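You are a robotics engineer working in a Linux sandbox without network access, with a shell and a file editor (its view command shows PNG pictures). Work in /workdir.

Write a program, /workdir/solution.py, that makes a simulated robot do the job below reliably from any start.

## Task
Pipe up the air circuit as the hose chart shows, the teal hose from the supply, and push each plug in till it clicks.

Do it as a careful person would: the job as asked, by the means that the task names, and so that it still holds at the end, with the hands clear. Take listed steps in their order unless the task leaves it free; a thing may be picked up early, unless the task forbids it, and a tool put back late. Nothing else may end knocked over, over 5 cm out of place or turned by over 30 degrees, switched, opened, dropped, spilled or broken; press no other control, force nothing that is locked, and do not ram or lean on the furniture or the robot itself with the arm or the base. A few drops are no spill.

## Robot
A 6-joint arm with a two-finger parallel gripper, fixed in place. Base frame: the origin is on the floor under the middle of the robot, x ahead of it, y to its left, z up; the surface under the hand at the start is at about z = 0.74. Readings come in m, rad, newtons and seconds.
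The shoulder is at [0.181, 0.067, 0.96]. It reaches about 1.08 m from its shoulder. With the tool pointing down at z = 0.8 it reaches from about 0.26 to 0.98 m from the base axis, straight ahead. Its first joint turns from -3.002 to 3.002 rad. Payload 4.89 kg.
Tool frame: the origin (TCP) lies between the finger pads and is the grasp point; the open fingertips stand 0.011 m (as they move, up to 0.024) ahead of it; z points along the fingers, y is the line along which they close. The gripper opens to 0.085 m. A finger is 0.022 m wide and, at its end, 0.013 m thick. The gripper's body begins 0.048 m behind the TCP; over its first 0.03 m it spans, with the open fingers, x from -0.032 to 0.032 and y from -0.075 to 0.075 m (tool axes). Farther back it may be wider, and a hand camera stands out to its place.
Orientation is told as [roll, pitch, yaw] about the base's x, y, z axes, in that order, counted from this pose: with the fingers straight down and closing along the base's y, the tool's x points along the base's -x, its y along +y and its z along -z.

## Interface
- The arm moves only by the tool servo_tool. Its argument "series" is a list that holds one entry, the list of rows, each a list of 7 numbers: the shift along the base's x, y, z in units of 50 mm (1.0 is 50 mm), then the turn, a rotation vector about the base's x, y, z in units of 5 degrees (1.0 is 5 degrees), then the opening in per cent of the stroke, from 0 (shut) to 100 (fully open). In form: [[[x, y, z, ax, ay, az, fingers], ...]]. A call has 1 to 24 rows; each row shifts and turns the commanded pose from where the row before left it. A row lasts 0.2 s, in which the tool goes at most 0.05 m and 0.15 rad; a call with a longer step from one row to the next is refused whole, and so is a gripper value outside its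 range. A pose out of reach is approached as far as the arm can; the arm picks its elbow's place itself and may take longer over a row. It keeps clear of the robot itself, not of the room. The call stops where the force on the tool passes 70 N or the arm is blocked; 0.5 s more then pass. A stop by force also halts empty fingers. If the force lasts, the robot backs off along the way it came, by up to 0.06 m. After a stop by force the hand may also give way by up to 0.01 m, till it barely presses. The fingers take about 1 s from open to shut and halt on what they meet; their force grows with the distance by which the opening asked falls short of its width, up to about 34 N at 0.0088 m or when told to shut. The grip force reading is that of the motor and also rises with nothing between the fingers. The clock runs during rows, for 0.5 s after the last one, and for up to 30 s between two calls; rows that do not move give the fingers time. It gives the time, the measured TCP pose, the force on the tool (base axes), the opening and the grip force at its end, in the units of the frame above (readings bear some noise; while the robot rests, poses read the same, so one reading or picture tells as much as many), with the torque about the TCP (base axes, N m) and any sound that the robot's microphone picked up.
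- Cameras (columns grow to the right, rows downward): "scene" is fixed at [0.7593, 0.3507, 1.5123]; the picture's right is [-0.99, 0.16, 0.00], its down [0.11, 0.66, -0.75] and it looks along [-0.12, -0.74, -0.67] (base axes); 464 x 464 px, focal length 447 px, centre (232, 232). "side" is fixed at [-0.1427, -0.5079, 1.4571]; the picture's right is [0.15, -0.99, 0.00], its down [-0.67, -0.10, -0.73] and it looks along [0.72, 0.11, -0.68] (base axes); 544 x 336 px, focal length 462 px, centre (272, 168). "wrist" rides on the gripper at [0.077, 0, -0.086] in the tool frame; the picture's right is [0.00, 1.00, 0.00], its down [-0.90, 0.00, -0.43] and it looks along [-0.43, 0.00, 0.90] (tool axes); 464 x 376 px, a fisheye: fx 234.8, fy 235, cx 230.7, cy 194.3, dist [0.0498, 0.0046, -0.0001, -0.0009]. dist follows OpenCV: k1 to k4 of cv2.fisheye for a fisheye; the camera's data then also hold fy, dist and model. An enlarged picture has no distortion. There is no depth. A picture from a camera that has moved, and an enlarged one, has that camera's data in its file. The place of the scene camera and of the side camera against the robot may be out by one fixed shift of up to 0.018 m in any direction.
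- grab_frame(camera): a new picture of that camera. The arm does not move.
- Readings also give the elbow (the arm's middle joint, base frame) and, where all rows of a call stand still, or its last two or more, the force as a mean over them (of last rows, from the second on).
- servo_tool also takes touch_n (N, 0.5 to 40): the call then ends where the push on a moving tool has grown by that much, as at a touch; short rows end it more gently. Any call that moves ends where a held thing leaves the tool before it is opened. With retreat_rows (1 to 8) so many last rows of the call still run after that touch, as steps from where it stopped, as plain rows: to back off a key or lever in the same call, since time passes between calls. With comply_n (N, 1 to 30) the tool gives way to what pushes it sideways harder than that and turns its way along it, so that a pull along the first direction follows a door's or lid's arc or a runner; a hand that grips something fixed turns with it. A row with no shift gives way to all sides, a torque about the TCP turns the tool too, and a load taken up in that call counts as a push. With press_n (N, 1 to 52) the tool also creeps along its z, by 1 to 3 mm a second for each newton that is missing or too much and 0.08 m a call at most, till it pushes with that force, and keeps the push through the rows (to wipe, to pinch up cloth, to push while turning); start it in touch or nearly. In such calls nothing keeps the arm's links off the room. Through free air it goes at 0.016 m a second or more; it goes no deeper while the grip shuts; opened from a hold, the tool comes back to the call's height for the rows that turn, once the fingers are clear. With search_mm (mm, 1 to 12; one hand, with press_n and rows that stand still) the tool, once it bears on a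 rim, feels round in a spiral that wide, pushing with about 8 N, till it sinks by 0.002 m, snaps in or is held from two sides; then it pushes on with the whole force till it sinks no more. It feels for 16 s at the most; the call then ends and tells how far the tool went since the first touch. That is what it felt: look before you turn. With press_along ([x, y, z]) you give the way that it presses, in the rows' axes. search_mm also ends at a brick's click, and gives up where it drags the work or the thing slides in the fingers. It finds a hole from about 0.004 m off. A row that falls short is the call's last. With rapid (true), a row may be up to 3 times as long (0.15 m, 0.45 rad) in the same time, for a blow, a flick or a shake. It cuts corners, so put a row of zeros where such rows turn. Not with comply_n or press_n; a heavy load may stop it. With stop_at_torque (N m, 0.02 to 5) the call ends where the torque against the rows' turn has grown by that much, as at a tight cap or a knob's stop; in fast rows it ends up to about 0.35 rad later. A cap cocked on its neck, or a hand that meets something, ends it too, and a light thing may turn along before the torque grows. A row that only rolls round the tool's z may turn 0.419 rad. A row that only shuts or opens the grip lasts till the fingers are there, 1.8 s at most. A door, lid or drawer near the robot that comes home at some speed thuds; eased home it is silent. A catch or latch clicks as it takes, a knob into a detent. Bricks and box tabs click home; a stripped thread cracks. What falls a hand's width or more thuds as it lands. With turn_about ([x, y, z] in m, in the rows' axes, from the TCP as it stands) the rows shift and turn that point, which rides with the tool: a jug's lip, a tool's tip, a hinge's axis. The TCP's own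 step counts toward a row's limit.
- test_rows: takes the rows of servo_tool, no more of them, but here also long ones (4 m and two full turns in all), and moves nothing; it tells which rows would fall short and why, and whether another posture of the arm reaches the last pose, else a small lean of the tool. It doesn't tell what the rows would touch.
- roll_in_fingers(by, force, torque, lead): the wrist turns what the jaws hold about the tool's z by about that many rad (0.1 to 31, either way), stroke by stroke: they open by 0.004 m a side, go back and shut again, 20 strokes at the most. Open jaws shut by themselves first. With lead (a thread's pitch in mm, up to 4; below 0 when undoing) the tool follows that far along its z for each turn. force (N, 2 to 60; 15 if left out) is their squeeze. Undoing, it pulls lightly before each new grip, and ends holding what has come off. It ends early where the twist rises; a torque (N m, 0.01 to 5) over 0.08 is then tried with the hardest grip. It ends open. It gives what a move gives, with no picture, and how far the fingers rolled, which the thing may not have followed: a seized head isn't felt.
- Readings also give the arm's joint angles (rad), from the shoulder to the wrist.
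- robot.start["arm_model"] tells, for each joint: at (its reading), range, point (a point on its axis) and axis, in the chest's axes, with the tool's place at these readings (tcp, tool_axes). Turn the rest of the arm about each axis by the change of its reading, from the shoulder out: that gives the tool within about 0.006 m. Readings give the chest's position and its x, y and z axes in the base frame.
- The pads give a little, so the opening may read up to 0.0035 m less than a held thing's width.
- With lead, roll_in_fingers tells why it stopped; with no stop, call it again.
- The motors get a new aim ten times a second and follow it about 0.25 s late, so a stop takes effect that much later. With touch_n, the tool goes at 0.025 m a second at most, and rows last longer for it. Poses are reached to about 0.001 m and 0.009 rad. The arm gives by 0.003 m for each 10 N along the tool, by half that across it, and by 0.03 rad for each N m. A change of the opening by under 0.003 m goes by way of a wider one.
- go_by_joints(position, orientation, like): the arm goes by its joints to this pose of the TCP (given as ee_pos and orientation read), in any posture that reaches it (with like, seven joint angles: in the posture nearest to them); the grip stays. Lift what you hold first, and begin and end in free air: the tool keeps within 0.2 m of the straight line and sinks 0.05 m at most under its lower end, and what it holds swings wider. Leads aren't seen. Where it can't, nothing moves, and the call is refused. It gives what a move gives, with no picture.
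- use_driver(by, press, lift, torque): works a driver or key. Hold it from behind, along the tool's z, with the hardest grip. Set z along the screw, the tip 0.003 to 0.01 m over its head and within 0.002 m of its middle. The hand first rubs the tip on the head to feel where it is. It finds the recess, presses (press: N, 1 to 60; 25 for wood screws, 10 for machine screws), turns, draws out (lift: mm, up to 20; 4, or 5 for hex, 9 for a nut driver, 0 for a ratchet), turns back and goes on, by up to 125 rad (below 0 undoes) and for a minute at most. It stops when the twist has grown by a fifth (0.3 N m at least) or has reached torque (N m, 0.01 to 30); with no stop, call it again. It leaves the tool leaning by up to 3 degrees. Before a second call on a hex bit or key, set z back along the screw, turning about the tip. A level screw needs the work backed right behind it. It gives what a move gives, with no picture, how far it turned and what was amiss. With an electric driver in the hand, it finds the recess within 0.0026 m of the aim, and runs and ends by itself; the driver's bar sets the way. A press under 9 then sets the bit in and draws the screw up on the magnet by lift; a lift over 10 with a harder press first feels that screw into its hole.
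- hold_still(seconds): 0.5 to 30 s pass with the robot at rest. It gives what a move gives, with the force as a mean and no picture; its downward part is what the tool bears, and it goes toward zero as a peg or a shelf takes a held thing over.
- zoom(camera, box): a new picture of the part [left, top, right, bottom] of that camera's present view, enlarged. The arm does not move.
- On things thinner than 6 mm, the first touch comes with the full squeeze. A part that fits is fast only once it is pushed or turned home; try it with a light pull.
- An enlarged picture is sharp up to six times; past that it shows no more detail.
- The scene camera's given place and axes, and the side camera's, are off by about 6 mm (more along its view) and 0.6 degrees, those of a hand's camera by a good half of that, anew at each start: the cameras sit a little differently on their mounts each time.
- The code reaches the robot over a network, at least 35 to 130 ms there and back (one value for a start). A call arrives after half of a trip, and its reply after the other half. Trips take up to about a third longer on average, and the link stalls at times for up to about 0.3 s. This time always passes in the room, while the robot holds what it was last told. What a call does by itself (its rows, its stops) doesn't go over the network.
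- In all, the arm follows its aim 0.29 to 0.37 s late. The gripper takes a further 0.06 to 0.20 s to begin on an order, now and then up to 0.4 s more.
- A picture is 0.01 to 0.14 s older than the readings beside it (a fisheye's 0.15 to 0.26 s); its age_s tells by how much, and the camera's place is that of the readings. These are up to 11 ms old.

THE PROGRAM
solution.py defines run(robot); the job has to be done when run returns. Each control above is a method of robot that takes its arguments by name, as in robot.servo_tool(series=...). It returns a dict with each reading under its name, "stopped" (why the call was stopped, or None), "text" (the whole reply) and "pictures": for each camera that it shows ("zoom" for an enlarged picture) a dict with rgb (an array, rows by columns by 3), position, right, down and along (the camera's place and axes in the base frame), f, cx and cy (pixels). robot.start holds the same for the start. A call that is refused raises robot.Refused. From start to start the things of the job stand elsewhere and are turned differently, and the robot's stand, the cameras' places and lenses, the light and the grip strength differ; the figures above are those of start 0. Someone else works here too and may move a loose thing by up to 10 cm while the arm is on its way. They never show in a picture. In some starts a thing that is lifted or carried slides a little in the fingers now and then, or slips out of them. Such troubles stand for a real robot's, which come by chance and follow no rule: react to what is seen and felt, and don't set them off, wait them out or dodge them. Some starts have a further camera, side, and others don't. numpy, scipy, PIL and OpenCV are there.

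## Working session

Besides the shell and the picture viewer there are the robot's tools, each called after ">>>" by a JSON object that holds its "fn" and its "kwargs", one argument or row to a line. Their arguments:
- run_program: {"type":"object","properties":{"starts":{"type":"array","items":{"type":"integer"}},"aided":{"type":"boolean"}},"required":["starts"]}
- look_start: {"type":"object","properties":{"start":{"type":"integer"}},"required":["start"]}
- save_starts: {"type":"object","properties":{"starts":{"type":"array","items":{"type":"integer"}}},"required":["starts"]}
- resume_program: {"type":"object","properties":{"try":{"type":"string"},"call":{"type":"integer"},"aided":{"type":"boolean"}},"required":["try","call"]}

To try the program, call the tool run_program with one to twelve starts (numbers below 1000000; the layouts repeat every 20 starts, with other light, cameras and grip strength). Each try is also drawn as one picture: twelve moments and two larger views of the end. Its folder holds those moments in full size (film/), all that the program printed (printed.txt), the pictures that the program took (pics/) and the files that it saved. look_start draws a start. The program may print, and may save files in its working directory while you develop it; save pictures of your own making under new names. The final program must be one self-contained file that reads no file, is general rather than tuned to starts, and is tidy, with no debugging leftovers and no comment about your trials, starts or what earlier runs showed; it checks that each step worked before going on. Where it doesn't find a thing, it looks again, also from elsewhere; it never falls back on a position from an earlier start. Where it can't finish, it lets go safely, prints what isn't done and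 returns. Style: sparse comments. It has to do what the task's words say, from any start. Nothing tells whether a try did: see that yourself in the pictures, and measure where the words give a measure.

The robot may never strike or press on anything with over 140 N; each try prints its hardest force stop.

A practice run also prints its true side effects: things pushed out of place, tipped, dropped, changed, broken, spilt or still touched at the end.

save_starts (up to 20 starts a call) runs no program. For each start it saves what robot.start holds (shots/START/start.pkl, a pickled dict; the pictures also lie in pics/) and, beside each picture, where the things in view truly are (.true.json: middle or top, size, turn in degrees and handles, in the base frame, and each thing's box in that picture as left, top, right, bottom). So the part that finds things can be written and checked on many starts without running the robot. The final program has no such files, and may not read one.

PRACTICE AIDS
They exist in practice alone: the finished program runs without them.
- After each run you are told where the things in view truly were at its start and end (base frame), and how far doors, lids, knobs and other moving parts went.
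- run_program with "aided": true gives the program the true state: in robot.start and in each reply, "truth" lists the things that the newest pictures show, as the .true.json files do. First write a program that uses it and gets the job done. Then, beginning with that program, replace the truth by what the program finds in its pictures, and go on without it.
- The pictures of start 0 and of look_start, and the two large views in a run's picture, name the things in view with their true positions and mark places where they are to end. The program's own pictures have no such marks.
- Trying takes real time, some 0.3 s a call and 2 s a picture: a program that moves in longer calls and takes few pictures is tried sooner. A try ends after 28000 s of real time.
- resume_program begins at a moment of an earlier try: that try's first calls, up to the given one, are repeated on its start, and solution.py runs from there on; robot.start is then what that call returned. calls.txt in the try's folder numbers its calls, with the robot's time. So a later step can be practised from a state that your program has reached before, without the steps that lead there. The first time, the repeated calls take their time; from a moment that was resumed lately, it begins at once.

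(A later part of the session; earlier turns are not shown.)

```bash
cd /workdir && cat dev/p4_space.py dev/p6_plan.py
```

```text
# ---------------------------------------------------------------- free space

PLATE = (-0.197, 0.178, -0.130, 0.059, -0.0425)
PARTS = [(-0.100, 0.065, -0.015, 0.015, -0.0135), (-0.028, -0.017, -0.030, -0.014, -0.022), (0.017, 0.028, -0.030, -0.014, -0.022),
         (0.042, 0.148, -0.105, -0.075, -0.014), (0.089, 0.101, -0.096, -0.084, -0.001), (-0.129, -0.101, -0.104, -0.076, -0.014),
         (-0.029, -0.001, -0.104, -0.076, -0.014), (-0.178, -0.029, -0.100, -0.080, -0.018), (0.118, 0.152, -0.017, 0.017, -0.014),
         (0.152, 0.172, -0.140, 0.005, -0.022)]
PAD_HALF, PAD_END = 0.011, 0.024
REAR = -0.5


def hand_boxes(opening):
    """The hand's +y half as boxes in the tool frame, the two finger boxes first."""
    h = 500 * opening
    boxes = [(-11, h, -14, 11, h + 6.5, 24), (-11, h, -20, 11, h + 13, 18), (-13, h + 4, -35, 13, h + 31, -18),
             (-19, h / 2, -85, 19, h + 20, -28), (-14, 35, -94, 14, 75, -35), (-32, 0, -100, 32, 42, -48),
             (-54, 0, -120, -30, 17, -84), (-38, 0, -190, 38, 38, -100), (61, 0, -117, 99, 15, -79), (38, 0, -130, 70, 9, -100)]
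    return np.array(boxes).reshape(-1, 2, 3) / 1000


def box_gap(P, low, high):
    d = np.maximum(low - P, P - high)
    return norm(np.maximum(d, 0)) + np.minimum(d.max(-1), 0)


def box_corners(low, high):
    return np.array(list(itertools.product(*zip(low, high))))


def hand_corners(opening):
    return np.array([box_corners(*box) * [1, side, 1] for box in hand_boxes(opening) for side in (1, -1)])


@functools.lru_cache(maxsize=None)
def hand_field(opening):
    """Distance to the hand on a grid in the tool frame, and the grid's first corner and pitch."""
    low, pitch = np.array([-0.07, 0.0, -0.2], np.float32), 0.002
    P = low + np.float32(pitch) * np.moveaxis(np.indices((93, 46, 121), np.float32), 0, -1)
    return np.min([box_gap(P, *box) for box in np.float32(hand_boxes(opening))], 0), low, pitch


def shell(low, high, pitch):
    axes = [np.linspace(a, b, int(np.ceil((b - a) / pitch)) + 1) for a, b in zip(low, high)]
    P = np.stack(np.meshgrid(*axes), -1).reshape(-1, 3)
    return P[box_gap(P, low - np.array([0, 0, 1]), high) > -1e-6]


def balls(centres, radius):
    return np.column_stack([np.reshape(centres, (-1, 3)), np.full(len(centres), radius)])


def plug_balls(plug):
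    return balls(plug.centre + np.outer([-0.014, -0.007, 0, 0.007, 0.013, 0.019], plug.way), PLUG_RADIUS)


def arch(a, b):
    """Rough line of the hose between two plugs: a straight leg at each, and a round bend."""
    s = np.linspace(0, 1, 24)[:, None]
    lead = (a.tail - b.tail) @ (a.way + b.way) / 4

    def curve(leg):
        p, q = a.tail - max(leg + lead, 0) * a.way, b.tail - max(leg - lead, 0) * b.way
        k = 0.67 * max(norm(p - q), 0.05)
        bend = (1 - s) ** 3 * p + 3 * s * (1 - s) ** 2 * (p - k * a.way) + 3 * s * s * (1 - s) * (q - k * b.way) + s ** 3 * q
        return np.vstack([a.tail, bend, b.tail])
    line = min(map(curve, np.arange(-0.03, 0.13, 0.004)), key=lambda c: abs(norm(np.diff(c, axis=0)).sum() - HOSE_LENGTH))
    run = np.r_[0, np.cumsum(norm(np.diff(line, axis=0)))]
    return np.column_stack([np.interp(np.linspace(0, run[-1], 58), run, x) for x in line.T])


class Space:
    """The things in the room as balls, and how far the hand and the arm keep from them."""

    def __init__(self, kin, board):
        self.kin, self.board = kin, board
        plate = shell(np.array([PLATE[0], PLATE[2], PLATE[4]]), np.array(PLATE[1::2] + PLATE[4:]), 0.007)
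        rim = plate[box_gap(plate[:, :2], PLATE[0:4:2], PLATE[1::2]) > -1e-6]
        parts = [shell(np.array([u0, v0, PLATE[4] + 0.007]), np.array([u1, v1, top]), 0.007) for u0, u1, v0, v1, top in PARTS]
        self.things = {name: balls([p - 0.007 * UP], 0.0095) for name, p in board.sockets.items()}
        self.things["board"] = balls(board.place(np.vstack([rim, *parts])), 0.0005)
        self.things["stand"] = balls(at_height(kin.origin, 0) + np.outer(np.arange(0.6, 0.9, 0.08), UP), 0.16)

    @contextlib.contextmanager
    def supposing(self, more):
        self.things["supposed"] = more
        yield
        del self.things["supposed"]

    def cloud(self, without=()):
        return np.vstack([balls([], 0)] + [b for name, b in self.things.items() if name not in without])

    def height_over_floor(self, P):
        low, high = np.array([PLATE[0], PLATE[2], -1.0]), np.array(PLATE[1::2] + PLATE[4:])
        local = self.board.local(P)
        return np.minimum.reduce([P[..., 2] - self.board.table, box_gap(local, low, high), local[..., 1] - REAR])

    def point_gaps(self, P, without=(), floor=True):
        gaps = self.height_over_floor(P) if floor else np.ones(P.shape[:-1])
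        cloud = self.cloud(without)
        for radius in np.unique(cloud[:, 3]):
            tree = cKDTree(cloud[cloud[:, 3] == radius, :3], balanced_tree=False)
            gaps = np.minimum(gaps, tree.query(P, distance_upper_bound=0.12 + radius)[0] - radius)
        return gaps

    def gaps(self, p, R, opening, without=(), load=None, least_margin=0.04):
        """Least clearance at each tool pose, or -1 where the arm cannot take it."""
        _, joints, margin = self.kin.solve(p, R)
        gaps = np.full(len(p), -1.0)
        able = np.flatnonzero(margin > least_margin)
        if not len(able):
            return gaps
        p, R, joints = p[able], R[able], {k: v[able] for k, v in joints.items()}
        cloud = np.float32(self.cloud(without))
        cloud = cloud[box_gap(cloud[:, :3], p.min(0), p.max(0)) < 0.25 + cloud[:, 3]]
        field, low, pitch = hand_field(round(opening, 3))
        hand = np.empty(len(p))
        for k in range(len(p)):
            local = (cloud[:, :3] - np.float32(p[k])) @ np.float32(R[k])
            local[:, 1] = np.abs(local[:, 1])
            cell = np.rint((local - low) / pitch)
            near = np.clip(cell, 0, np.float32(field.shape) - 1)
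            hand[k] = np.min(field[tuple(near.astype(int).T)] + pitch * np.abs(cell - near) @ np.float32([0.7] * 3) - cloud[:, 3], initial=1)
        corners = self.height_over_floor(p[:, None, None] + np.einsum("nij,bcj->nbci", R, hand_corners(opening))).min(2)
        corners[:, :4] = 5 * corners[:, :4] + 0.008
        chain = [p - 0.19 * R[:, :, 2], joints["wrist2"], joints["wrist1"], joints["fore_end"]]
        chain += [joints["fore_end"] + s * (joints["elbow"] - joints["fore_end"]) for s in (0.2, 0.4, 0.6, 0.8, 1)]
        arm = self.point_gaps(np.stack(chain, 1), ("stand", *without)) - [0.045, 0.066, 0.066, 0.066, 0.05, 0.05, 0.06, 0.07, 0.085]
        gaps[able] = np.minimum.reduce([hand, corners.min(1), arm.min(1) - 0.005])
        if load is not None:
            carried = self.point_gaps(p[:, None] + load[:, :3] @ R.transpose(0, 2, 1), without) - load[:, 3]
            gaps[able] = np.minimum(gaps[able], carried.min(1))
        return gaps

    def sight_is_free(self, target, eyes, without=()):
        steps = np.r_[np.arange(0.012, 0.1, 0.005), np.arange(0.1, 0.2, 0.01)][:, None]
        return self.point_gaps(target + steps * unit(eyes - target)[:, None], without).min(1) > 0.001

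    def is_smooth(self, p, R):
        q, _, margin = self.kin.solve(p, R)
        return np.abs(np.diff(q, axis=0)).max() < 0.45 and margin[1:].min() > min(0.03, margin[0] - 0.005)

    def detours(self, p0, R0, p1, R1):
        yield []
        top, halfway = max(p0[2], p1[2]), turn(rotvec_to(R0, R1) / 2) @ R0
        for rise in (0.0, 0.03, 0.07, 0.12, 0.2):
            yield [(at_height((p0 + p1) / 2, top + rise), halfway)]
            for back in (0.0, 0.06):
                yield [(at_height(p0 - back * R0[:, 2], top + rise + back), R0), (at_height(p1 - back * R1[:, 2], top + rise + back), R1)]
        rng = np.random.default_rng(0)
        for spread in np.linspace(0.02, 0.14, 60):
            shifts = spread * (rng.normal(size=(2, 3)) + 0.7 * UP + 0.5 * self.board.front)
            yield [(p0 + shifts[0], R0), (p1 + shifts[1], R1)] if rng.random() < 0.5 else [((p0 + p1) / 2 + shifts[0], halfway)]

    def route(self, p0, R0, p1, R1, opening, load=None, room=0.02, **pace):
        """Poses of a way that keeps clear of everything, and by how much it falls short of that."""
        ends = self.gaps(np.array([p0, p1]), np.array([R0, R1]), opening, load=load, least_margin=-1)
        best = (-np.inf, None)
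        for vias in self.detours(p0, R0, p1, R1):
            stops = [(p0, R0), *vias, (p1, R1)]
            for by_joints in (False, True)[:1 + (norm(rotvec_to(R0, R1)) > 0.8)]:
                poses = [pose for a, b in zip(stops, stops[1:]) for pose in self.kin.between(*a, *b, by_joints, **pace)]
                p, R = (np.array(a) for a in zip((p0, R0), *poses))
                if not self.is_smooth(p, R):
                    continue
                p, R = np.vstack([p[1:], (p[1:] + p[:-1]) / 2]), np.vstack([R[1:], R[1:]])
                need = np.minimum(room, np.minimum(ends[0] + 0.15 * norm(p - p0), ends[1] + 0.15 * norm(p - p1))) - 0.002
                slack = np.min(self.gaps(p, R, opening, load=load, least_margin=-1) - need)
                if slack >= 0:
                    return poses, 0.0
                best = max(best, (slack, poses), key=lambda b: b[0])
        return best[1], -best[0]


# ---------------------------------------------------------------- planning

OPEN, SHUT = 0.024, 0.015
SLANTS = np.radians([32, 40, 48, 58, 68])
CARRY_SLANTS = np.radians([48, 68, 80, 91, 105, 120, 135])
AZIMUTHS = np.radians(np.arange(0, 360, 10))
ENOUGH = 0.012
PLAIN_HANG = Plug(np.array([0.051, 0.0, -0.049]), unit([-0.25, 0.0, -1.0]), None)


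def leaves_pad(point, way):
    return min((PAD_END - point[2]) / way[2], (PAD_HALF - point[0]) / way[0])


def in_hand(slant, depth):
    """A plug in the tool frame, its axis that deep behind the pads' outer corner.
    In the grips for plugging in, its shoulder stands clear of the pads."""
    way, wrist = np.array([np.sin(slant), 0, np.cos(slant)]), np.array([np.cos(slant), 0, -np.sin(slant)])
    corner = np.sign(way[2])
    through = np.array([-PAD_HALF * corner, 0, PAD_END]) + depth * wrist
    if slant > SLANTS[-1] + 0.01:
        return Plug(through + corner * np.clip(depth * abs(np.tan(slant)) / 2, 0, PAD_HALF) * way, way, None)
    return Plug(through + (leaves_pad(through, way) - 0.0055) * way, way, None)


def shoulder_room(held):
    """How far the plug's shoulder stands out of the pads where they would meet a socket's collar."""
    across = np.cross([0, 1, 0], held.way)
    return BODY - max(leaves_pad(held.centre + a * across, held.way) for a in (-0.005, 0, 0.005))


def holding_pose(plug, wrist, held):
    """Tool pose that has the held plug at this plug's place, with the wrist on that side of it."""
    R = frame(plug.way, wrist) @ frame(held.way, np.cross([0, 1, 0], held.way)).T
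    return plug.centre - R @ held.centre, R


def upright(centre):
    return Plug(centre, -UP, None)


def turned(plug, angle, origin):
    return Plug(origin + turn(UP * angle) @ plug.centre, turn(UP * angle) @ plug.way, None)


def hanging_load(held, bend, hang=PLAIN_HANG):
    """A hose that hangs from its held plug, as balls in the tool frame."""
    plug, mate = upright(np.zeros(3)), turned(hang, bend, 0)
    p, R = holding_pose(plug, heading(0), held)
    return balls((np.vstack([arch(plug, mate)[::4], mate.centre, mate.tip, plug.tip]) - p) @ R, 0.008)


class Planner:
    """Rates grips and approaches by their clearance in metres, less small costs."""

    def __init__(self, space):
        self.space, self.board = space, space.board
        self.carry_height = self.board.origin[2] + TIP + 0.014
        self.begin(None)

    def begin(self, link):
        self.link, self.known = link, {}

    def seat(self, name, colour=None):
        return Plug(self.board.sockets[name] + (BODY + 0.0005) * UP, -UP, colour)

    def access(self, poses, without=(), backs=(0.0, 0.02, 0.05)):
        """Clearance of the open hand at the poses and on its straight way there."""
        p, R = stacked(poses)
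        gaps = self.space.gaps(np.vstack([p - b * R[:, :, 2] for b in backs]), np.vstack([R] * len(backs)), OPEN, without)
        return gaps.reshape(len(backs), -1).min(0)

    def grips(self, plug, without=("target",), slants=SLANTS, depths=(0.0055, 0.007, 0.010), count=24):
        """The ways to take a plug, best first, as (rating, wrist side, plug in the hand)."""
        if plug.centre[2] < self.board.table + PLUG_RADIUS + 0.001:
            count, depths = 1, (0.007,)
        axes = frame(plug.way, UP + 1e-4 * self.board.front)
        wrists = [axes @ heading(a) for a in np.arange(count) * 2 * np.pi / count]
        options = [(w, in_hand(s, d), d - 0.012 * abs(s - 0.7)) for w in wrists if w[2] > -0.6 for s in slants for d in depths]
        gaps = self.access([holding_pose(plug, w, held) for w, held, _ in options], without)
        rated = [(min(g, ENOUGH) + 0.5 * (firmness - 0.01), w, held) for g, (w, held, firmness) in zip(gaps, options) if g > 0.001]
        return sorted(rated, key=lambda grip: -grip[0])

    def insertions(self, name, held, other=None):
        """Clearance at a socket for each azimuth of the wrist; the hose may already lead to another socket."""
        key = (name, other, *np.round(held.centre, 4), round(held.way[0], 2))
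            seat = self.seat(name)
            with self.space.supposing(balls(arch(seat, self.seat(other))[8:], HOSE_RADIUS) if other else balls([], 0)):
                gaps = self.access([holding_pose(seat, heading(a), held) for a in AZIMUTHS], (name, "own hose", "target"))
            self.known[key] = np.minimum(gaps, ENOUGH)

    def landing(self, name, az, hang):
        """Where the free plug comes to stand when its mate is put into a socket."""
        plug = turned(hang, az, self.seat(name).centre + max(0.036 - hang.centre[0], 0) * heading(az))
        u, v, _ = self.board.local(plug.tip)
        floor = self.board.origin[2] + PLATE[4] if PLATE[0] < u < PLATE[1] and PLATE[2] < v < PLATE[3] else self.board.table
        return Plug(plug.centre + max(floor + 0.003 - plug.tip[2], 0) * UP, plug.way, None)

    def hose_gap(self, anchor, plugs):
        """How far the hose from the anchor to each of these plugs keeps from the finished hoses."""
        swept = np.vstack([arch(anchor, plug)[8::2] for plug in plugs])
        others = [name for name in self.space.things if not name.startswith("link")]
        return self.space.point_gaps(swept, others, floor=False).min() - HOSE_RADIUS

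    def landing_ratings(self, first, second, hang):
        """For each azimuth round the first socket: how well a plug standing there can be fetched."""
        if (first, hang) in self.known:
            return self.known[first, hang]
        space, seat, ratings = self.space, self.seat(first), []
        for az in AZIMUTHS:
            plug = self.landing(first, az, hang)
            stem = np.array([plug.tail, plug.centre, plug.tip + 0.02 * UP, plug.centre + 0.02 * UP])
            rating = space.point_gaps(stem, ("target",), floor=False).min() - PLUG_RADIUS - 0.004
            stops = [upright(plug.centre + s * (self.seat(second).centre - plug.centre)) for s in (0, 0.3, 0.6)]
            rating = min(rating, self.hose_gap(seat, stops))
            if rating > 0:
                with space.supposing(np.vstack([plug_balls(seat), balls(arch(plug, seat)[8:], HOSE_RADIUS)])):
                    fetch = [grip[0] for grip in self.grips(plug, slants=SLANTS[:2], depths=(0.01,), count=12)]
                rating = min(rating, np.mean((fetch + [-0.01] * 3)[:3]))
            ratings.append(rating)
        self.known[first, hang] = np.clip(ratings, -0.02, ENOUGH)
        return self.known[first, hang]

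    def first_place(self, held, bend, hang=PLAIN_HANG):
        """Best (rating, socket, wrist azimuth) for a plug whose mate hangs at that angle from the wrist."""
        options = []
        for name, other in (self.link[:2], self.link[1::-1]):
            gaps, landings = self.insertions(name, held), self.landing_ratings(name, other, hang)
            spread = sum(np.interp(AZIMUTHS + bend + d, AZIMUTHS, landings, period=2 * np.pi) for d in (-0.2, 0, 0.2)) / 3
            rating = np.minimum(gaps, spread + 0.004) + 0.3 * (gaps + spread) + 0.002 * np.cos(AZIMUTHS - azimuth(self.board.front))
            options += [(r, name, a) for r, a, g in zip(rating, AZIMUTHS, gaps) if g > 0.001]
        return max(options, default=(-1.0, None, None))

    def swings(self, plug, wrist, held, name, other):
        """Ways to lead a taken plug round its seated mate to the second socket: (rating, wrist azimuth, poses)."""
        anchor, goal = self.seat(other), self.seat(name)
        start, end = flat(plug.centre - anchor.centre), flat(goal.centre - anchor.centre)
        bend = (azimuth(-start) - azimuth(turn_between(plug.way, -UP) @ wrist)) % (2 * np.pi)
        bends = (azimuth(-end) - AZIMUTHS) % (2 * np.pi)
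        gaps = self.insertions(name, held, other)
        ratings = gaps - 0.002 * (bends - bend) ** 2 + 0.002 * np.cos(AZIMUTHS - azimuth(self.board.front))
        ratings[(gaps < 0.001) | (np.cos(bends) > 0.5) | (np.cos(bend) > 0.6)] = -1
        load = balls([held.centre, held.tip], PLUG_RADIUS)
        short = wrapped(azimuth(end) - azimuth(start))
        ways = []
        for k, sweep in itertools.product(np.argsort(-ratings)[:5:2], (short, short - 2 * np.pi * np.sign(short))):
            if ratings[k] > -1 and abs(sweep) < 4.6:
                s = np.r_[0, eased(int(4 + max(abs(sweep - bends[k] + bend) / 0.1, abs(sweep) * 5, norm(end - start) / 0.014)))]
                reach = norm(start) + s * (norm(end) - norm(start))
                reach = np.maximum(reach, np.minimum(0.065, reach + 0.1 * np.minimum(s, 1 - s)))
                round_by = azimuth(start) + s * sweep
                plugs = [upright(at_height(anchor.centre + r * heading(a), self.carry_height)) for r, a in zip(reach, round_by)]
                wrists = round_by + np.pi - bend - s * (bends[k] - bend)
                poses = [holding_pose(p, heading(a), held) for p, a in zip(plugs, wrists)]
                if self.space.is_smooth(*stacked(poses)):
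                    gap = self.space.gaps(*stacked(poses), SHUT, ("own hose", "target"), load).min()
                    rub = self.hose_gap(anchor, plugs[::3]) + 0.008
                    if gap > 0:
                        ways.append((ratings[k] + min(gap, 0.006) + 0.7 * min(rub, ENOUGH) - 0.001 * abs(sweep), AZIMUTHS[k], poses))
        return ways

    def turning_place(self, plug, held, load):
        """A pose near a plug on the table in which to hold it upright, its mate hanging free."""
        inward = unit(flat(self.board.place((0, 0.1, 0)) - plug.centre))
        natural = azimuth(plug.way + 0.3 * self.board.front)
        options = [(4 * shift + 6 * rise + 0.3 * abs(wrapped(az - natural)),
                    holding_pose(upright(at_height(plug.centre + shift * inward, self.board.origin[2] + 0.1 + rise)), heading(az), held))
                   for shift in (0, 0.04, 0.08, 0.14) for rise in (0, 0.05, 0.12) for az in AZIMUTHS[::2]]
        p, R = stacked([pose for _, pose in options])
        cost = np.array([c for c, _ in options]) + 80 * np.maximum(0.025 - self.space.gaps(p, R, SHUT, load=load), 0)
        cost += 10 * np.maximum(0.15 - self.space.kin.solve(p, R)[2], 0)
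        return options[cost.argmin()][1]

    def spot_for(self, plug, grips, table):
        """The nearest free place to lay a hose from which it can be taken well, and the grip to move it with."""
        shape = np.vstack([plug.hose[::3], plug.tip, plug.mate.tip if plug.mate else plug.hose[-1]]) - plug.centre
        shape = shape * [1, 1, 0]
        places = lattice(at_height(self.board.place((0, -0.05, 0)), self.board.table + PLUG_RADIUS), (0.6, 0.6, 0), 0.025)
        turns = np.radians(np.arange(-180, 180, 20))
        P = places[:, None, None] + np.array([shape @ turn(UP * a).T for a in turns])
        i, j = np.nonzero(table.room_at(P).min(2) > 0.025)
        others = [name for name in self.space.things if name not in ("loose", "chart", "bulky")]
        free = self.space.point_gaps(P[i, j], others, floor=False).min(1, initial=1)
        costs = norm(flat(places[i] - plug.centre)) + 0.08 * np.abs(turns[j]) + 8 * np.maximum(0.045 - free, 0)
        costs += 0.7 * np.maximum(norm(flat(places[i])) - 0.8, 0)
        for k in np.argsort(costs)[:400]:
            spot = Plug(places[i[k]], turn(UP * turns[j[k]]) @ unit(flat(plug.way)), plug.colour)
            if free[k] > 0.015 and sum(grip[0] > 0.005 for grip in self.grips(spot)) >= 3:
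                for _, wrist, held in grips:
                    if self.access([holding_pose(spot, UP, held)], ("target",))[0] > 0.005:
                        return spot, wrist, held
        raise Trouble("no free place for the hose")

    def lift_between(self, plug, spot):
        """How high to carry a hose: low over bare table, else so that its other end clears things."""
        swept = [plug.centre + s * (spot.centre - plug.centre) + (plug.hose[::3] - plug.centre) @ turn(s * UP * turn_by).T
                 for turn_by in [wrapped(azimuth(spot.way) - azimuth(plug.way))] for s in np.linspace(0, 1, 12)]
        return 0.04 if self.space.point_gaps(np.vstack(swept), ("target",), floor=False).min() > 0.012 else 0.14
```

```bash
cd /workdir && cat dev/p7_job.py
```

```text
# ---------------------------------------------------------------- seeing

ZONES = [(0.36, -0.03), (-0.36, -0.03), (0.0, 0.02), (0.58, 0.0), (-0.58, 0.0), (-0.4, -0.3), (0.4, -0.3)]


class Scout:
    """Moves the hand about safely and keeps what its camera has shown of the place."""

    def __init__(self, robot):
        self.arm = Arm(robot)
        self.scene = View(robot.start["pictures"]["scene"])
        self.rng = np.random.default_rng(0)
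        self.space = self.plan = self.grey = self.held = None
        self.links, self.loose, self.seated, self.setbacks = [], [], {}, 0

    def whim(self, size, count=None):
        """Noise that grows with each setback, so that a retry does not repeat the same choice."""
        return size * min(self.setbacks, 4) * self.rng.normal(size=count)

    def travel(self, p, R, load=None, room=0.02, rest=1, **pace):
        arm = self.arm
        opening = SHUT if self.held else max(arm.opening, arm.width)
        poses, short = self.space.route(arm.aim_p, arm.aim_R, p, R, opening, load, room, **pace)
        say("route", short) if short else None
        if short > 0.012:
            raise Trouble("no free way for the hand")
        self.go(poses, rest, **({"touch_n": 10} if short > 0.006 else {}))

    def go(self, poses, rest=1, **options):
        if not self.arm.follow(poses, rest, **options):
            raise Trouble("the move was cut short (%s)" % (self.arm.stopped or "out of reach").split(";")[0])

    def picture(self, target, radius):
        view = self.arm.zoom(target, radius)
        if self.grey is not None:
            view.maps = colour_maps(view, self.grey)
        return view

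    def look(self, target, radius, distance, aways, costs, side=None):
        """A picture from the cheapest of these directions that the hand can take safely."""
        arm = self.arm
        opening = STROKE if radius > 0.45 * distance else arm.opening
        costs = costs + self.whim(0.2, len(aways))
        options = [(looking_pose(target, away, distance, heading(a)), cost) for away, cost in zip(aways, costs) for a in AZIMUTHS[::3]]
        p, R = stacked([pose for pose, _ in options])
        q, _, margin = arm.kin.solve(np.vstack([arm.p, p]), np.vstack([[arm.R], R]))
        cost = np.array([c for _, c in options]) + 0.2 * norm(q[1:] - q[0]) + 9 * (margin[1:] < 0.15)
        cost += 0.6 * np.maximum(R[:, 2, 0], 0) if side is None else -0.5 * R[:, :, 0] @ side
        for batch in np.array_split(np.argsort(cost), len(cost) // 40 + 1):
            fine = batch[self.space.gaps(p[batch], R[batch], opening) > 0.025]
            if len(fine):
                self.travel(p[fine[0]], R[fine[0]], rest=3 * (opening == arm.opening))
                if opening != arm.opening:
                    arm.set_opening(opening)
                return self.picture(target, radius)
        raise Trouble("no place to look from")

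    def look_from(self, target, radius, distance, away, side=None):
        aways = [away] + [a for a in directions(200) if a @ away > 0.75]
        return self.look(target, radius, distance, aways, np.array([4 * angle_between(a, away) for a in aways]), side)

    def look_across(self, plug, target, radius, distance, earlier, side=None):
        """A side view of a plug, from well apart from the earlier views."""
        aways = np.array([a for a in directions(400) if a[2] > 0.35])
        costs = 3 * np.maximum(np.abs(aways @ plug.way) - 0.55, 0) - 0.2 * aways @ self.board.front
        for view in earlier:
            costs += 4 * np.maximum(np.abs(aways @ unit(view.at - target)) - 0.65, 0)
        for spot in (plug.centre + 0.008 * plug.way, plug.tail):
            costs += 0.7 * ~self.space.sight_is_free(spot, target + distance * aways, ("own hose", "target"))
        return self.look(target, radius, distance, aways, costs, side)

    def find_board(self):
        arm = self.arm
        aim = self.scene.on_level([self.scene.cx, self.scene.cy], 0.74 + SOCKET_HEIGHT)
        arm.move(at_height(arm.p, max(arm.p[2], 1.12)), rest=0)
        for shift in [0 * UP] + [0.22 * heading(a) for a in np.arange(0, 6, 1.05)]:
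            p, R = looking_pose(aim + shift, UP, 0.42, -flat(aim + shift))
            if arm.kin.solve(p[None], R[None])[2][0] > 0.05:
                arm.follow(arm.kin.between(arm.aim_p, arm.aim_R, p, R, True), 2)
                view = self.picture(aim + shift, 0.3)
                board = spot_board(view, aim + shift)
                if board:
                    return board, view
        raise Trouble("the board was not found")

    def settle_on(self, board):
        self.board, self.space = board, Space(self.arm.kin, board)
        self.plan = Planner(self.space)

    def survey(self):
        board, overview = self.find_board()
        self.settle_on(board)
        front = azimuth(board.front)
        views = [overview]
        for target, radius, distance, az, elevation in [((0.06, -0.04, 0), 0.11, 0.22, -0.9, 0.9), ((0.0, 0.0, 0), 0.07, 0.18, 0, 0.55),
                                                        ((-0.03, -0.04, 0), 0.11, 0.22, 0.9, 0.9), ((0, -0.28, 0.03), 0.29, 0.5, 0, 0.8)]:
            views.append(self.look_from(board.place(target), radius, distance, bearing(front + az, elevation)))
        self.arm.mount[6:] = reading_offset(views)
        board, self.arm.mount, _ = calibrate(views, board, self.arm.mount)
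        self.settle_on(board)
        self.grey = table_grey(overview, board)
        for view in views:
            view.maps = colour_maps(view, self.grey)
        links, self.space.things["chart"], chart = self.study_chart(views[-1])
        self.table = Table(board)
        known = [chart, board.place(box_corners([PLATE[0] - 0.02, PLATE[2] - 0.02, -SOCKET_HEIGHT], [PLATE[1] + 0.02, PLATE[3], 0]))]
        self.table.note(overview, known)
        for zone in ZONES[:2]:
            self.table.note(self.scan(board.place([*zone, 0])), known)
        self.space.things["bulky"] = self.table.bulky_things()
        # The back row comes first, before other hoses stand in its way, and the air supply last.
        self.links = sorted(links, key=lambda k: ("AIR" in k, SOCKETS[k[0]][1] + SOCKETS[k[1]][1], -SOCKETS[k[0]][0]))

    def study_chart(self, view):
        for u in (-0.15, 0.15, None):
            try:
                return read_chart(view, self.board)
            except Trouble:
                if u is None:
                    raise
            view = self.look_from(self.board.place((u, -0.28, 0.03)), 0.3, 0.5, bearing(azimuth(self.board.front), 0.7))

    def is_seated(self, plug, views):
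        """Whether a plug that was found lines up with a seated one in all these views."""
        return any(all(norm(np.cross(unit(plug.centre - v.at), s.centre - v.at)) < 0.012 for v in views) for s in self.seated.values())

    def scan(self, place):
        """Looks down on a part of the table and renews the list of the hoses lying there."""
        middle = at_height(place, self.board.table + PLUG_RADIUS)
        view = self.look_from(middle, 0.29, 0.48, UP, self.board.front)
        ways = np.array([heading(a) for a in np.arange(0, 2 * np.pi, 0.12)])
        plugs = find_plugs([view], lattice(middle, (0.33, 0.33, 0), 0.002), ways, HOSE_CHANNELS, 10)
        found = with_hoses([view], [p for p in plugs if not self.is_seated(p, [view])])
        self.renew_loose(found, lambda p: view.inside(view.project(p.hose), 10).all())
        say("scan", *found)
        return view

    def search_round(self, place):
        """Looks for hoses that do not lie flat, from three sides."""
        middle = at_height(place, self.board.table + 0.04)
        front = azimuth(self.board.front)
        views = [self.look_from(middle, 0.2, 0.38, bearing(front + az, up)) for az, up in ((-0.9, 0.85), (0, 1.45), (0.9, 0.85))]
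        found = with_hoses(views, self.plugs_near(views, middle, (0.2, 0.2, 0.05), HOSE_CHANNELS, 8))
        self.renew_loose(found, lambda p: False)
        say("search", *found)

    def plugs_near(self, views, centre, half, colours, most):
        places = lattice(centre, half, max(0.002, (np.prod(half) / 1.2e5) ** (1 / 3)))
        places = places[places[:, 2] > self.board.table + 0.003]
        for seat in self.seated.values():
            places = places[norm(places - seat.tail) > 0.011]
        return [p for p in find_plugs(views, places, directions(300), colours, most) if not self.is_seated(p, views)]

    def renew_loose(self, found, was_in_view):
        def is_found(plug):
            return any(p.colour == plug.colour and norm(flat(plug.centre - p.centre)) < 0.03 and p.way @ plug.way > 0.5 for p in found)
        self.loose = found + [p for p in self.loose if not was_in_view(p) and not is_found(p)]
        self.note_loose()

    def note_loose(self, target=None):
        """Puts the loose hoses among the obstacles; a plug that is to be taken is listed apart."""
        cloud = np.vstack([balls([], 0)] + [np.vstack([plug_balls(p), balls(p.hose, HOSE_RADIUS)]) for p in self.loose])
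        own = np.zeros(len(cloud), bool)
        if target:
            own = norm(cloud[:, None, :3] - np.vstack([plug_balls(target)[:, :3], target.hose[:5]])).min(1) < 0.004
        self.space.things.update(loose=cloud[~own], target=cloud[own])

    def forget(self, plug):
        self.loose = [p for p in self.loose if p is not plug and p is not plug.mate]
        self.note_loose()

    def resting(self, plug):
        """A plug that lies on the table gets its exact height."""
        low = self.board.table + PLUG_RADIUS
        if plug.centre[2] < low + 0.0015 and abs(plug.way[2]) < 0.12:
            return Plug(at_height(plug.centre, low), unit(flat(plug.way)), plug.colour, plug.score)
        return plug

    def locate(self, plug):
        """Measures a loose plug in space with one more picture. Gives the plug and that picture."""
        self.note_loose(plug)
        view = self.look_across(plug, plug.centre, 0.06, 0.2, plug.views[:1], flat(plug.way))
        views = [*plug.views, view]
        for found in (lambda: [refine_plug(views, plug)], lambda: self.plugs_near(views, plug.centre + 0.02 * UP, (0.03,) * 3, [plug.colour], 2)):
            for better in map(self.resting, found()):
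                fits = match_plug(views, better.centre[None], better.way[None], plug.colour, 1.5)[:, 0]
                say("locate", plug, better, fits)
                if fits[-1] > 0.9 and fits.mean() > 0.9:
                    better.hose, better.mate, better.views = plug.hose - plug.tail + better.tail, plug.mate, [view]
                    self.loose[self.loose.index(plug)] = better
                    if plug.mate:
                        plug.mate.mate = better
                    return better
        raise Trouble("the plug is not where it was seen")

    def free_end(self, anchor, guess):
        """The other plug of a hose that has one end in a socket, with the hose's line."""
        near, guess, views = guess is not None, guess or upright(anchor.centre + 0.02 * self.board.front), []
        for count in range(3, 7):
            middle = (anchor.centre + guess.centre) / 2 + 0.045 * UP
            while len(views) < count:
                views.append(self.look_across(guess, middle, *((0.12, 0.28) if near else (0.19, 0.34)), views[-2:]))
            line = trace_hose(views, anchor, [])[0]
            traced = len(line) * 0.005 > HOSE_LENGTH
            regions = [(guess.tail, (0.05, 0.05, 0.04))] if near else [(anchor.centre, (0.19, 0.19, 0.08))]
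            if traced and not (near and norm(line[-1] - guess.tail) < 0.025):
                regions.append((line[-1], (0.025,) * 3))
            rated = []
            for plug in [p for region in regions for p in self.plugs_near(views, *region, [anchor.colour], 3)]:
                cost, plug.hose = trace_hose(views, plug, [anchor])[1].get(anchor, (None, arch(plug, anchor)))
                fits = match_plug(views, plug.centre[None], plug.way[None], plug.colour, 1.5)[:, 0]
                plug.views = [v for v, fit in zip(views, fits) if fit > 0.85][-3:]
                say("free end", guess, plug, cost, fits, traced)
                if cost is not None or plug.score > 1.1 and all(norm(plug.centre - p.centre) > 0.02 for p in self.loose):
                    rated.append((plug.score - 0.02 * (cost or 25), plug))
            best = max(rated, key=lambda r: r[0], default=(0, None))[1]
            if best and len(best.views) > 1 and best.score > 0.9:
                return best
            near = bool(best) or traced
            if near:
                way = unit(line[-1] - line[-4])
                guess = best or Plug(line[-1] + TAIL * way, way, None)
        raise Trouble("the free plug of the hose was not found")

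    def hanging_mate(self):
        """The mate that hangs from the upright plug in the hand: its angle from the wrist, and its pose turned back by that."""
        plug = self.held_plug()
        view = self.picture(plug.tip - 0.01 * UP, 0.11)
        places = lattice(plug.centre - 0.03 * UP, (0.085, 0.085, 0.045), 0.003)
        places = places[norm(np.cross(unit(places - view.at), plug.tail - view.at)) > 0.016]
        for mate in find_plugs([view], places, directions(300)[210:], [plug.colour], 3, 1.15):
            offset = mate.centre - plug.centre
            say("hangs", 1000 * offset @ frame(UP, -self.arm.R[:, 2]), mate.way, mate.score)
            if norm(offset) < 0.11 and not self.is_seated(mate, [view]):
                return wrapped(azimuth(offset) - azimuth(-self.arm.R[:, 2])), turned(Plug(offset, mate.way, None), -azimuth(offset), 0)
        return None

    def held_plug(self):
        arm = self.arm
        return Plug(arm.p + arm.R @ self.held.centre, arm.R @ self.held.way, self.held.colour)

    def inspect(self):
        """Looks at every plug that has clicked and strikes off those that are not fully home."""
        middle, front = self.board.middle + 0.02 * UP, azimuth(self.board.front)
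        views = [self.look_from(middle, 0.16, 0.34, bearing(front + az, 0.65)) for az in (0.55, -0.55)]
        for name, seat in list(self.seated.items()):
            home, closer = self.shows_home(views, seat), []
            while not home and len(closer) < 3:
                closer.append(self.look_across(seat, seat.centre, 0.05, 0.22, closer))
                home = self.shows_home(closer, seat)
            if not home:
                print("The plug at %s is not home." % name)
                del self.seated[name]
        for link in self.links:
            self.note_link(link)

    def shows_home(self, views, seat):
        heights = np.arange(-0.004, 0.012, 0.0005)
        fits = match_plug(views, seat.centre + np.outer(heights, UP), np.tile(-UP, (len(heights), 1)), seat.colour, 1.5)
        say("home", seat, fits.max(1), 1000 * heights[fits.argmax(1)])
        return fits.max() > 0.9 and heights[fits.max(0).argmax()] < 0.0022

    def note_link(self, link):
        ends = [self.seated[name] for name in link[:2] if name in self.seated]
        cloud = [balls([], 0)] + [plug_balls(end) for end in ends]
        if len(ends) == 2:
            cloud.append(balls(arch(*ends), HOSE_RADIUS))
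        self.space.things["link " + link[0]] = np.vstack(cloud)
```

```bash
cd /workdir && cat dev/p8_work.py
```

```text
# ---------------------------------------------------------------- the job

class Fitter(Scout):
    """Takes the hoses and plugs them in."""

    def __init__(self, robot):
        super().__init__(robot)
        self.taken_at = self.landed = self.lost_at = None
        self.swing, self.failures = [], collections.Counter()

    def take(self, plug, wrist, held):
        """Closes the fingers on a plug after a last look at it from close by."""
        arm = self.arm
        p, R = holding_pose(plug, wrist, held)
        arm.opening = OPEN
        self.travel(p - 0.045 * R[:, 2], R, rest=3)
        view = self.picture(plug.centre, 0.04)
        better = self.resting(refine_plug([*plug.views, view], plug))
        fit = match_plug([view], better.centre[None], better.way[None], plug.colour, 1.5)[0, 0]
        say("take", plug, better, fit)
        if fit < 0.6 or norm(better.centre - plug.centre) > 0.008:
            raise Trouble("the plug is no longer where it was")
        p, R = holding_pose(better, wrist, held)
        arm.move(p - 0.012 * R[:, 2], R, step=0.012, rest=0)
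        arm.trim(p - 0.012 * R[:, 2], R, 0.0012, 1)
        if not arm.move(p, R, step=0.004, rest=0, touch_n=5) and norm(arm.p - p) > 0.002 and norm(arm.force) < 2:
            arm.move(p, R, step=0.002, rest=0, touch_n=5)
        if norm(arm.p - p) > 0.004:
            raise Trouble("the fingers met something on their way to the plug")
        self.close_on(better)
        self.taken_at = arm.p, arm.R
        return better

    def close_on(self, plug):
        arm = self.arm
        centre, way = (plug.centre - arm.p) @ arm.R, plug.way @ arm.R
        self.held = Plug(centre * [1, 0, 1], unit(way * [1, 0, 1]), plug.colour)
        arm.set_opening(0)
        self.check_grip()

    def check_grip(self):
        if not 0.013 < self.arm.width < 0.0175:
            raise Trouble("the fingers do not hold a plug")

    def look_in_hand(self):
        """Measures the plug between the pads. True if it has slid."""
        self.check_grip()
        seen = refine_held(self.picture(self.held_plug().centre, 0.04), self.held)
        say("in hand", self.held, seen, 1000 * shoulder_room(seen))
        if seen.score < 1.0:
            raise Trouble("the plug sits askew in the fingers")
        slid, self.held = norm(seen.tip - self.held.tip) > 0.0045, seen
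        return slid

    def back_off(self):
        """Opens the fingers and draws them away by the freest of a few short ways."""
        arm = self.arm
        if arm.opening < OPEN:
            arm.set_opening(OPEN)
        self.held = None
        ways = [0.05 * unit(-arm.R[:, 2] + lean) for lean in (0 * UP, 0.5 * UP, *(0.4 * heading(a) for a in AZIMUTHS[::9]))]
        gaps = [self.space.gaps(arm.p + np.outer([0.3, 0.6, 1], way), np.array([arm.R] * 3), arm.opening, ("target",)).min() for way in ways]
        best = int(np.argmax(np.minimum(gaps, 0.003)))
        if gaps[best] > -1:
            arm.move(arm.p + ways[best], arm.R, step=0.015, rest=0)

    def lay_down(self, p, R):
        self.travel(p + 0.04 * UP, R, balls([self.held.centre, self.held.tip], PLUG_RADIUS), step=0.025, swing=0.09)
        self.arm.move(p, R, step=0.005, rest=0, touch_n=3)

    def put_back(self):
        """Takes the hose back to where it came from. If only the hose is pinched, its plug hangs lower."""
        arm = self.arm
        spare = (0.008 if arm.width > 0.013 else 0.04) * UP
        if not self.swing:
            return self.lay_down(self.taken_at[0] + spare, self.taken_at[1])
        back = [(p + spare, R) for p, R in self.swing[int(np.argmin([norm(flat(p - arm.p)) for p, _ in self.swing]))::-1]]
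        self.go(arm.kin.between(arm.p, arm.R, *back[0], step=0.01) + back[1:], touch_n=5)
        if arm.width > 0.013:
            arm.move(self.taken_at[0] + 2 * spare, self.taken_at[1], step=0.005, rest=0, touch_n=3)

    def let_go(self):
        """After a mishap: puts back what is still in the hand and notes where to look for it."""
        if self.held:
            if self.arm.width > 0.002 and self.taken_at:
                with contextlib.suppress(Trouble):
                    self.put_back()
            else:
                self.landed = None
            self.lost_at = self.arm.p
        self.taken_at, self.swing = None, []
        if self.held or self.arm.stopped:
            self.back_off()

    def push_home(self, name, az, other=None):
        arm = self.arm
        seat = self.plan.seat(name, self.held.colour)
        still, inside = [(np.zeros(3), np.zeros(3))], False
        for shift in (0, 0, 0.003, -0.003, 0):
            arm.heard("snap", "click")
            if inside:
                arm.send(still * 8, press_n=24, press_along=[0, 0, -1])
            else:
                az = self.line_up(name, az, other, shift)
                arm.send(still * 3, press_n=22, press_along=[0, 0, -1], search_mm=4)
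            say("pushed", 1000 * (self.held_plug().tip - seat.tip) @ frame(UP, heading(az)), arm.force, arm.sounds)
            if arm.heard("snap", "click"):
                self.seated[name], self.taken_at, self.swing = seat, None, []
                return self.back_off()
            arm.move(arm.p + 0.002 * UP, step=0.002, rest=2)
            self.look_in_hand()
            miss = self.held_plug().tip - seat.tip
            inside = not inside and norm(flat(miss)) < 0.004 and miss[2] < 0.009
            if not inside:
                arm.move(arm.p + (0.026 - miss[2]) * UP, step=0.005, rest=0)
            elif shoulder_room(self.held) < 0.0005:
                self.grip_higher(Plug(seat.centre + miss[2] * UP, -UP, seat.colour), az)
        raise Trouble("the plug did not click into %s" % name)

    def line_up(self, name, az, other, shift):
        """Brings the held plug over the socket and lets its tip down into the mouth. Gives the wrist's azimuth."""
        arm, seat = self.arm, self.plan.seat(name)
        for _ in range(4):
            self.check_grip()
            gaps = self.plan.insertions(name, self.held, other)
            choice = np.minimum(gaps, 0.003) - 0.005 * np.abs(wrapped(AZIMUTHS - az))
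            if choice.max() < -0.002 or gaps[choice.argmax()] < -0.001:
                raise Trouble("the socket cannot be reached with this grip")
            az = AZIMUTHS[choice.argmax()]
            p, R = holding_pose(seat, heading(az), self.held)
            self.go(arm.kin.between(arm.aim_p, arm.aim_R, p + 0.024 * UP, R, step=0.012), 3)
            if not self.look_in_hand():
                break
        p, R = holding_pose(seat, heading(az), self.held)
        arm.trim(p + shift * heading(az) + 0.017 * UP, R)
        arm.move(p + shift * heading(az) + 0.006 * UP, R, step=0.002, rest=0, touch_n=6)
        say("entry", 1000 * (arm.p - p) @ frame(UP, heading(az)), arm.force)
        self.check_grip()
        return az

    def grip_higher(self, plug, az):
        """Lets a plug stand in the socket's mouth and takes it anew, so that the pads clear the collar."""
        slant = np.clip(np.arctan2(self.held.way[0], self.held.way[2]), SLANTS[0], SLANTS[-1])
        self.arm.set_opening(OPEN)
        self.arm.move(*holding_pose(plug, heading(az), in_hand(slant, 0.009)), step=0.003, touch_n=5)
        self.close_on(plug)

    def rated_grips(self, plug):
        self.note_loose(plug)
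        others = [p.hose for p in self.loose if p is not plug and p is not plug.mate]
        tangle = 0.01 * any(norm(plug.hose[:, None] - hose).min() < 0.01 for hose in others)
        tangle += 0.5 * np.clip(0.018 - plug.curl(), 0, 0.03)
        options = []
        for rating, wrist, held in self.plan.grips(plug):
            onward = self.plan.first_place(held, plug.bend(wrist))[0]
            if onward > -1:
                options.append((rating + onward - tangle + self.whim(0.002), plug, wrist, held))
        return options

    def loose_plugs(self, colour):
        """The loose plugs of a colour. Looks where one was lost, and all round if none is known."""
        def known():
            return [p for p in self.loose if p.colour == colour]
        if self.lost_at is not None:
            place, before = self.lost_at, len(known())
            self.scan(place)
            self.lost_at = None
            if len(known()) < before + 2 and box_gap(self.board.local(place)[:2], PLATE[0:4:2], PLATE[1::2]) < 0.12:
                self.search_round(place)
        searches = [(self.scan, zone) for zone in ZONES[:3]] + [(self.search_round, (u, -0.03)) for u in (-0.12, 0.12)]
        for search, zone in searches + [(self.scan, zone) for zone in ZONES[3:]]:
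            if known():
                break
            with contextlib.suppress(Trouble):
                search(self.board.place([*zone, 0]))
        if not known():
            raise Trouble("no loose %s hose was found" % colour)
        return known()

    def first_end(self, link):
        arm, plan = self.arm, self.plan
        plugs = self.loose_plugs(link[2])
        options = [option for plug in plugs for option in self.rated_grips(plug)]
        if not options:
            return self.move_hose(plugs)
        plug = max(options, key=lambda o: o[0])[1]
        with self.watching(plug):
            plug = self.locate(plug)
            options = self.rated_grips(plug)
            if not options:
                return self.move_hose([plug])
            rating, _, wrist, held = max(options, key=lambda o: o[0])
            bend = plug.bend(wrist)
            say("chose", rating, plug, held, np.degrees(bend))
            self.take(plug, wrist, held)
        self.forget(plug)
        self.go(arm.kin.between(arm.p, arm.R, arm.p + 0.04 * UP, arm.R, step=0.012), 0)
        self.travel(*plan.turning_place(plug, self.held, hanging_load(self.held, bend)), rest=4, swing=0.09)
        self.look_in_hand()
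        bend, hang = self.hanging_mate() or (bend, PLAIN_HANG)
        _, name, az = plan.first_place(self.held, bend, hang)
        if name is None:
            raise Trouble("the socket cannot be reached with this grip")
        say("first", name, np.degrees(wrapped(azimuth(self.board.front) - az)), np.degrees(bend))
        p, R = holding_pose(plan.seat(name), heading(az), self.held)
        # A mate that hangs close is kept on its side of the socket by coming in low from there.
        aside = np.clip(3 * (0.042 - hang.centre[0]), 0, 0.04) * heading(az + bend)
        if self.space.gaps((p + aside + 0.024 * UP)[None], R[None], SHUT)[0] < 0.002:
            aside = 0 * aside
        self.travel(p + aside + 0.075 * UP, R, hanging_load(self.held, bend, hang), rest=3, step=0.028, swing=0.1)
        if aside.any():
            self.go(arm.kin.between(arm.aim_p, R, p + aside + 0.024 * UP, R, step=0.012), 0)
        self.push_home(name, az)
        self.landed = plan.landing(name, az + bend, hang)
        self.note_link(link)
        self.space.things["own hose"] = np.vstack([plug_balls(self.landed), balls(arch(self.seated[name], self.landed), 0.008)])

    @contextlib.contextmanager
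    def watching(self, plug):
        """If taking a loose plug fails, its hose has to be looked for again."""
        try:
            yield
        except Trouble:
            self.lost_at = plug.hose.mean(0)
            self.loose = [p for p in self.loose if norm(p.hose.mean(0) - self.lost_at) > 0.03 or p.colour != plug.colour]
            raise

    def move_hose(self, plugs):
        """Lays a hose that cannot be taken for plugging in at a better place."""
        for plug in sorted(plugs, key=lambda p: norm(flat(p.centre)) + self.whim(0.05)):
            self.note_loose(plug)
            if self.plan.grips(plug, slants=CARRY_SLANTS):
                break
        else:
            raise Trouble("the hose is out of reach")
        with self.watching(plug):
            plug = self.locate(plug)
            self.note_loose(plug)
            grips = self.plan.grips(plug, slants=CARRY_SLANTS)
            everything = self.loose
            self.forget(plug)
            spot, wrist, held = self.plan.spot_for(plug, grips[:6], self.table)
            self.loose = everything
            self.note_loose(plug)
            say("stage", plug, spot, held)
            self.take(plug, wrist, held)
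        self.forget(plug)
        p, R = holding_pose(spot, UP, self.held)
        rise = max(self.arm.p[2], p[2]) + self.plan.lift_between(plug, spot)
        self.go(self.arm.kin.between(self.arm.p, self.arm.R, at_height(self.arm.p, rise), self.arm.R, step=0.012), 0)
        self.travel(at_height(p, rise), R, step=0.02, swing=0.08)
        self.lay_down(p, R)
        self.taken_at, self.lost_at = None, spot.centre - 0.06 * spot.way
        self.back_off()

    def second_end(self, link, name, other):
        arm, plan, things = self.arm, self.plan, self.space.things
        anchor, guess, self.landed, self.lost_at = self.seated[other], self.landed, None, None
        if guess is None:
            things["own hose"] = balls(anchor.tail + np.outer(np.arange(0, 0.1, 0.02), UP), 0.04)
        plug = self.free_end(anchor, guess)
        things["target"] = np.vstack([plug_balls(plug), balls(plug.hose[:7], HOSE_RADIUS)])
        things["own hose"] = balls(plug.hose[7:], HOSE_RADIUS)
        options = []
        for rating, wrist, held in plan.grips(plug):
            if len(options) < 40:
                options += [(rating + 0.7 * onward + self.whim(0.002), wrist, held) for onward, _, _ in plan.swings(plug, wrist, held, name, other)]
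        if not options:
            raise Trouble("the free plug cannot be reached")
        rating, wrist, held = max(options, key=lambda o: o[0])
        say("regrip", rating, len(options), np.degrees(wrapped(azimuth(self.board.front) - azimuth(wrist))), held)
        self.landed = plug
        plug = self.take(plug, wrist, held)
        things["target"] = things["own hose"] = balls([], 0)
        ways = plan.swings(plug, wrist, self.held, name, other) or plan.swings(plug, wrist, held, name, other)
        if not ways:
            raise Trouble("no way to the second socket")
        rating, az, poses = max(ways, key=lambda w: w[0])
        say("second", name, rating, np.degrees(wrapped(azimuth(self.board.front) - az)), len(poses))
        self.go(arm.kin.between(arm.p, arm.R, arm.p + 0.015 * UP, arm.R, step=0.008), 0)
        self.travel(*poses[0], balls([self.held.centre, self.held.tip], PLUG_RADIUS), 0.006, 0, step=0.015, swing=0.09)
        self.swing = poses
        self.go(poses[1:], 0)
        self.push_home(name, az, other)
        self.landed = None
        self.note_link(link)

    def open_links(self):
        return [link for link in self.links if not set(link[:2]) <= set(self.seated)]

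    def set_aside(self, link):
        """An unfinished hose becomes one of the things in the way."""
        things, self.landed = self.space.things, None
        if link in self.open_links() and "own hose" in things:
            things["link " + link[0]] = np.vstack([things.get("link " + link[0], balls([], 0)), things.pop("own hose"), things["target"]])

    def step(self):
        """Does the next thing. True once all plugs are home and have been checked."""
        if not self.links:
            self.survey()
        if self.arm.heard("pop") or not self.open_links():
            self.inspect()
            if not self.open_links():
                return True
        link = min(self.open_links(), key=lambda k: (self.failures[k] // 5, not set(k[:2]) & set(self.seated)))
        if link != self.plan.link:
            self.set_aside(self.plan.link)
        self.plan.begin(link)
        if link[0] in self.seated:
            self.second_end(link, link[1], link[0])
        elif link[1] in self.seated:
            self.second_end(link, link[0], link[1])
        else:
            self.first_end(link)
        return False

    def pipe_up(self):
        for _ in range(45):
            before = len(self.seated)
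            try:
                if self.step():
                    return True
            except (Trouble, self.arm.robot.Refused) as trouble:
                print("Setback:", trouble)
                self.failures[self.plan and self.plan.link] += 1
                self.let_go()
            self.setbacks = 0 if len(self.seated) > before else self.setbacks + 1
            if self.setbacks > MOST_SETBACKS:
                break
        return False

    def withdraw(self):
        if self.space:
            with contextlib.suppress(Trouble):
                self.travel(at_height(self.arm.p + 0.05 * self.board.front, max(self.arm.p[2], self.board.origin[2] + 0.25)), self.arm.R)


MOST_SETBACKS = 4


def run(robot):
    fitter = Fitter(robot)
    done = fitter.pipe_up()
    fitter.withdraw()
    if done:
        print("All hoses are plugged in as the chart shows.")
    elif not fitter.links:
        print("Not done: the board or its chart could not be made out.")
    for a, b, colour in fitter.open_links():
        print("Not done: the %s hose from %s to %s." % (colour, a, b))
```

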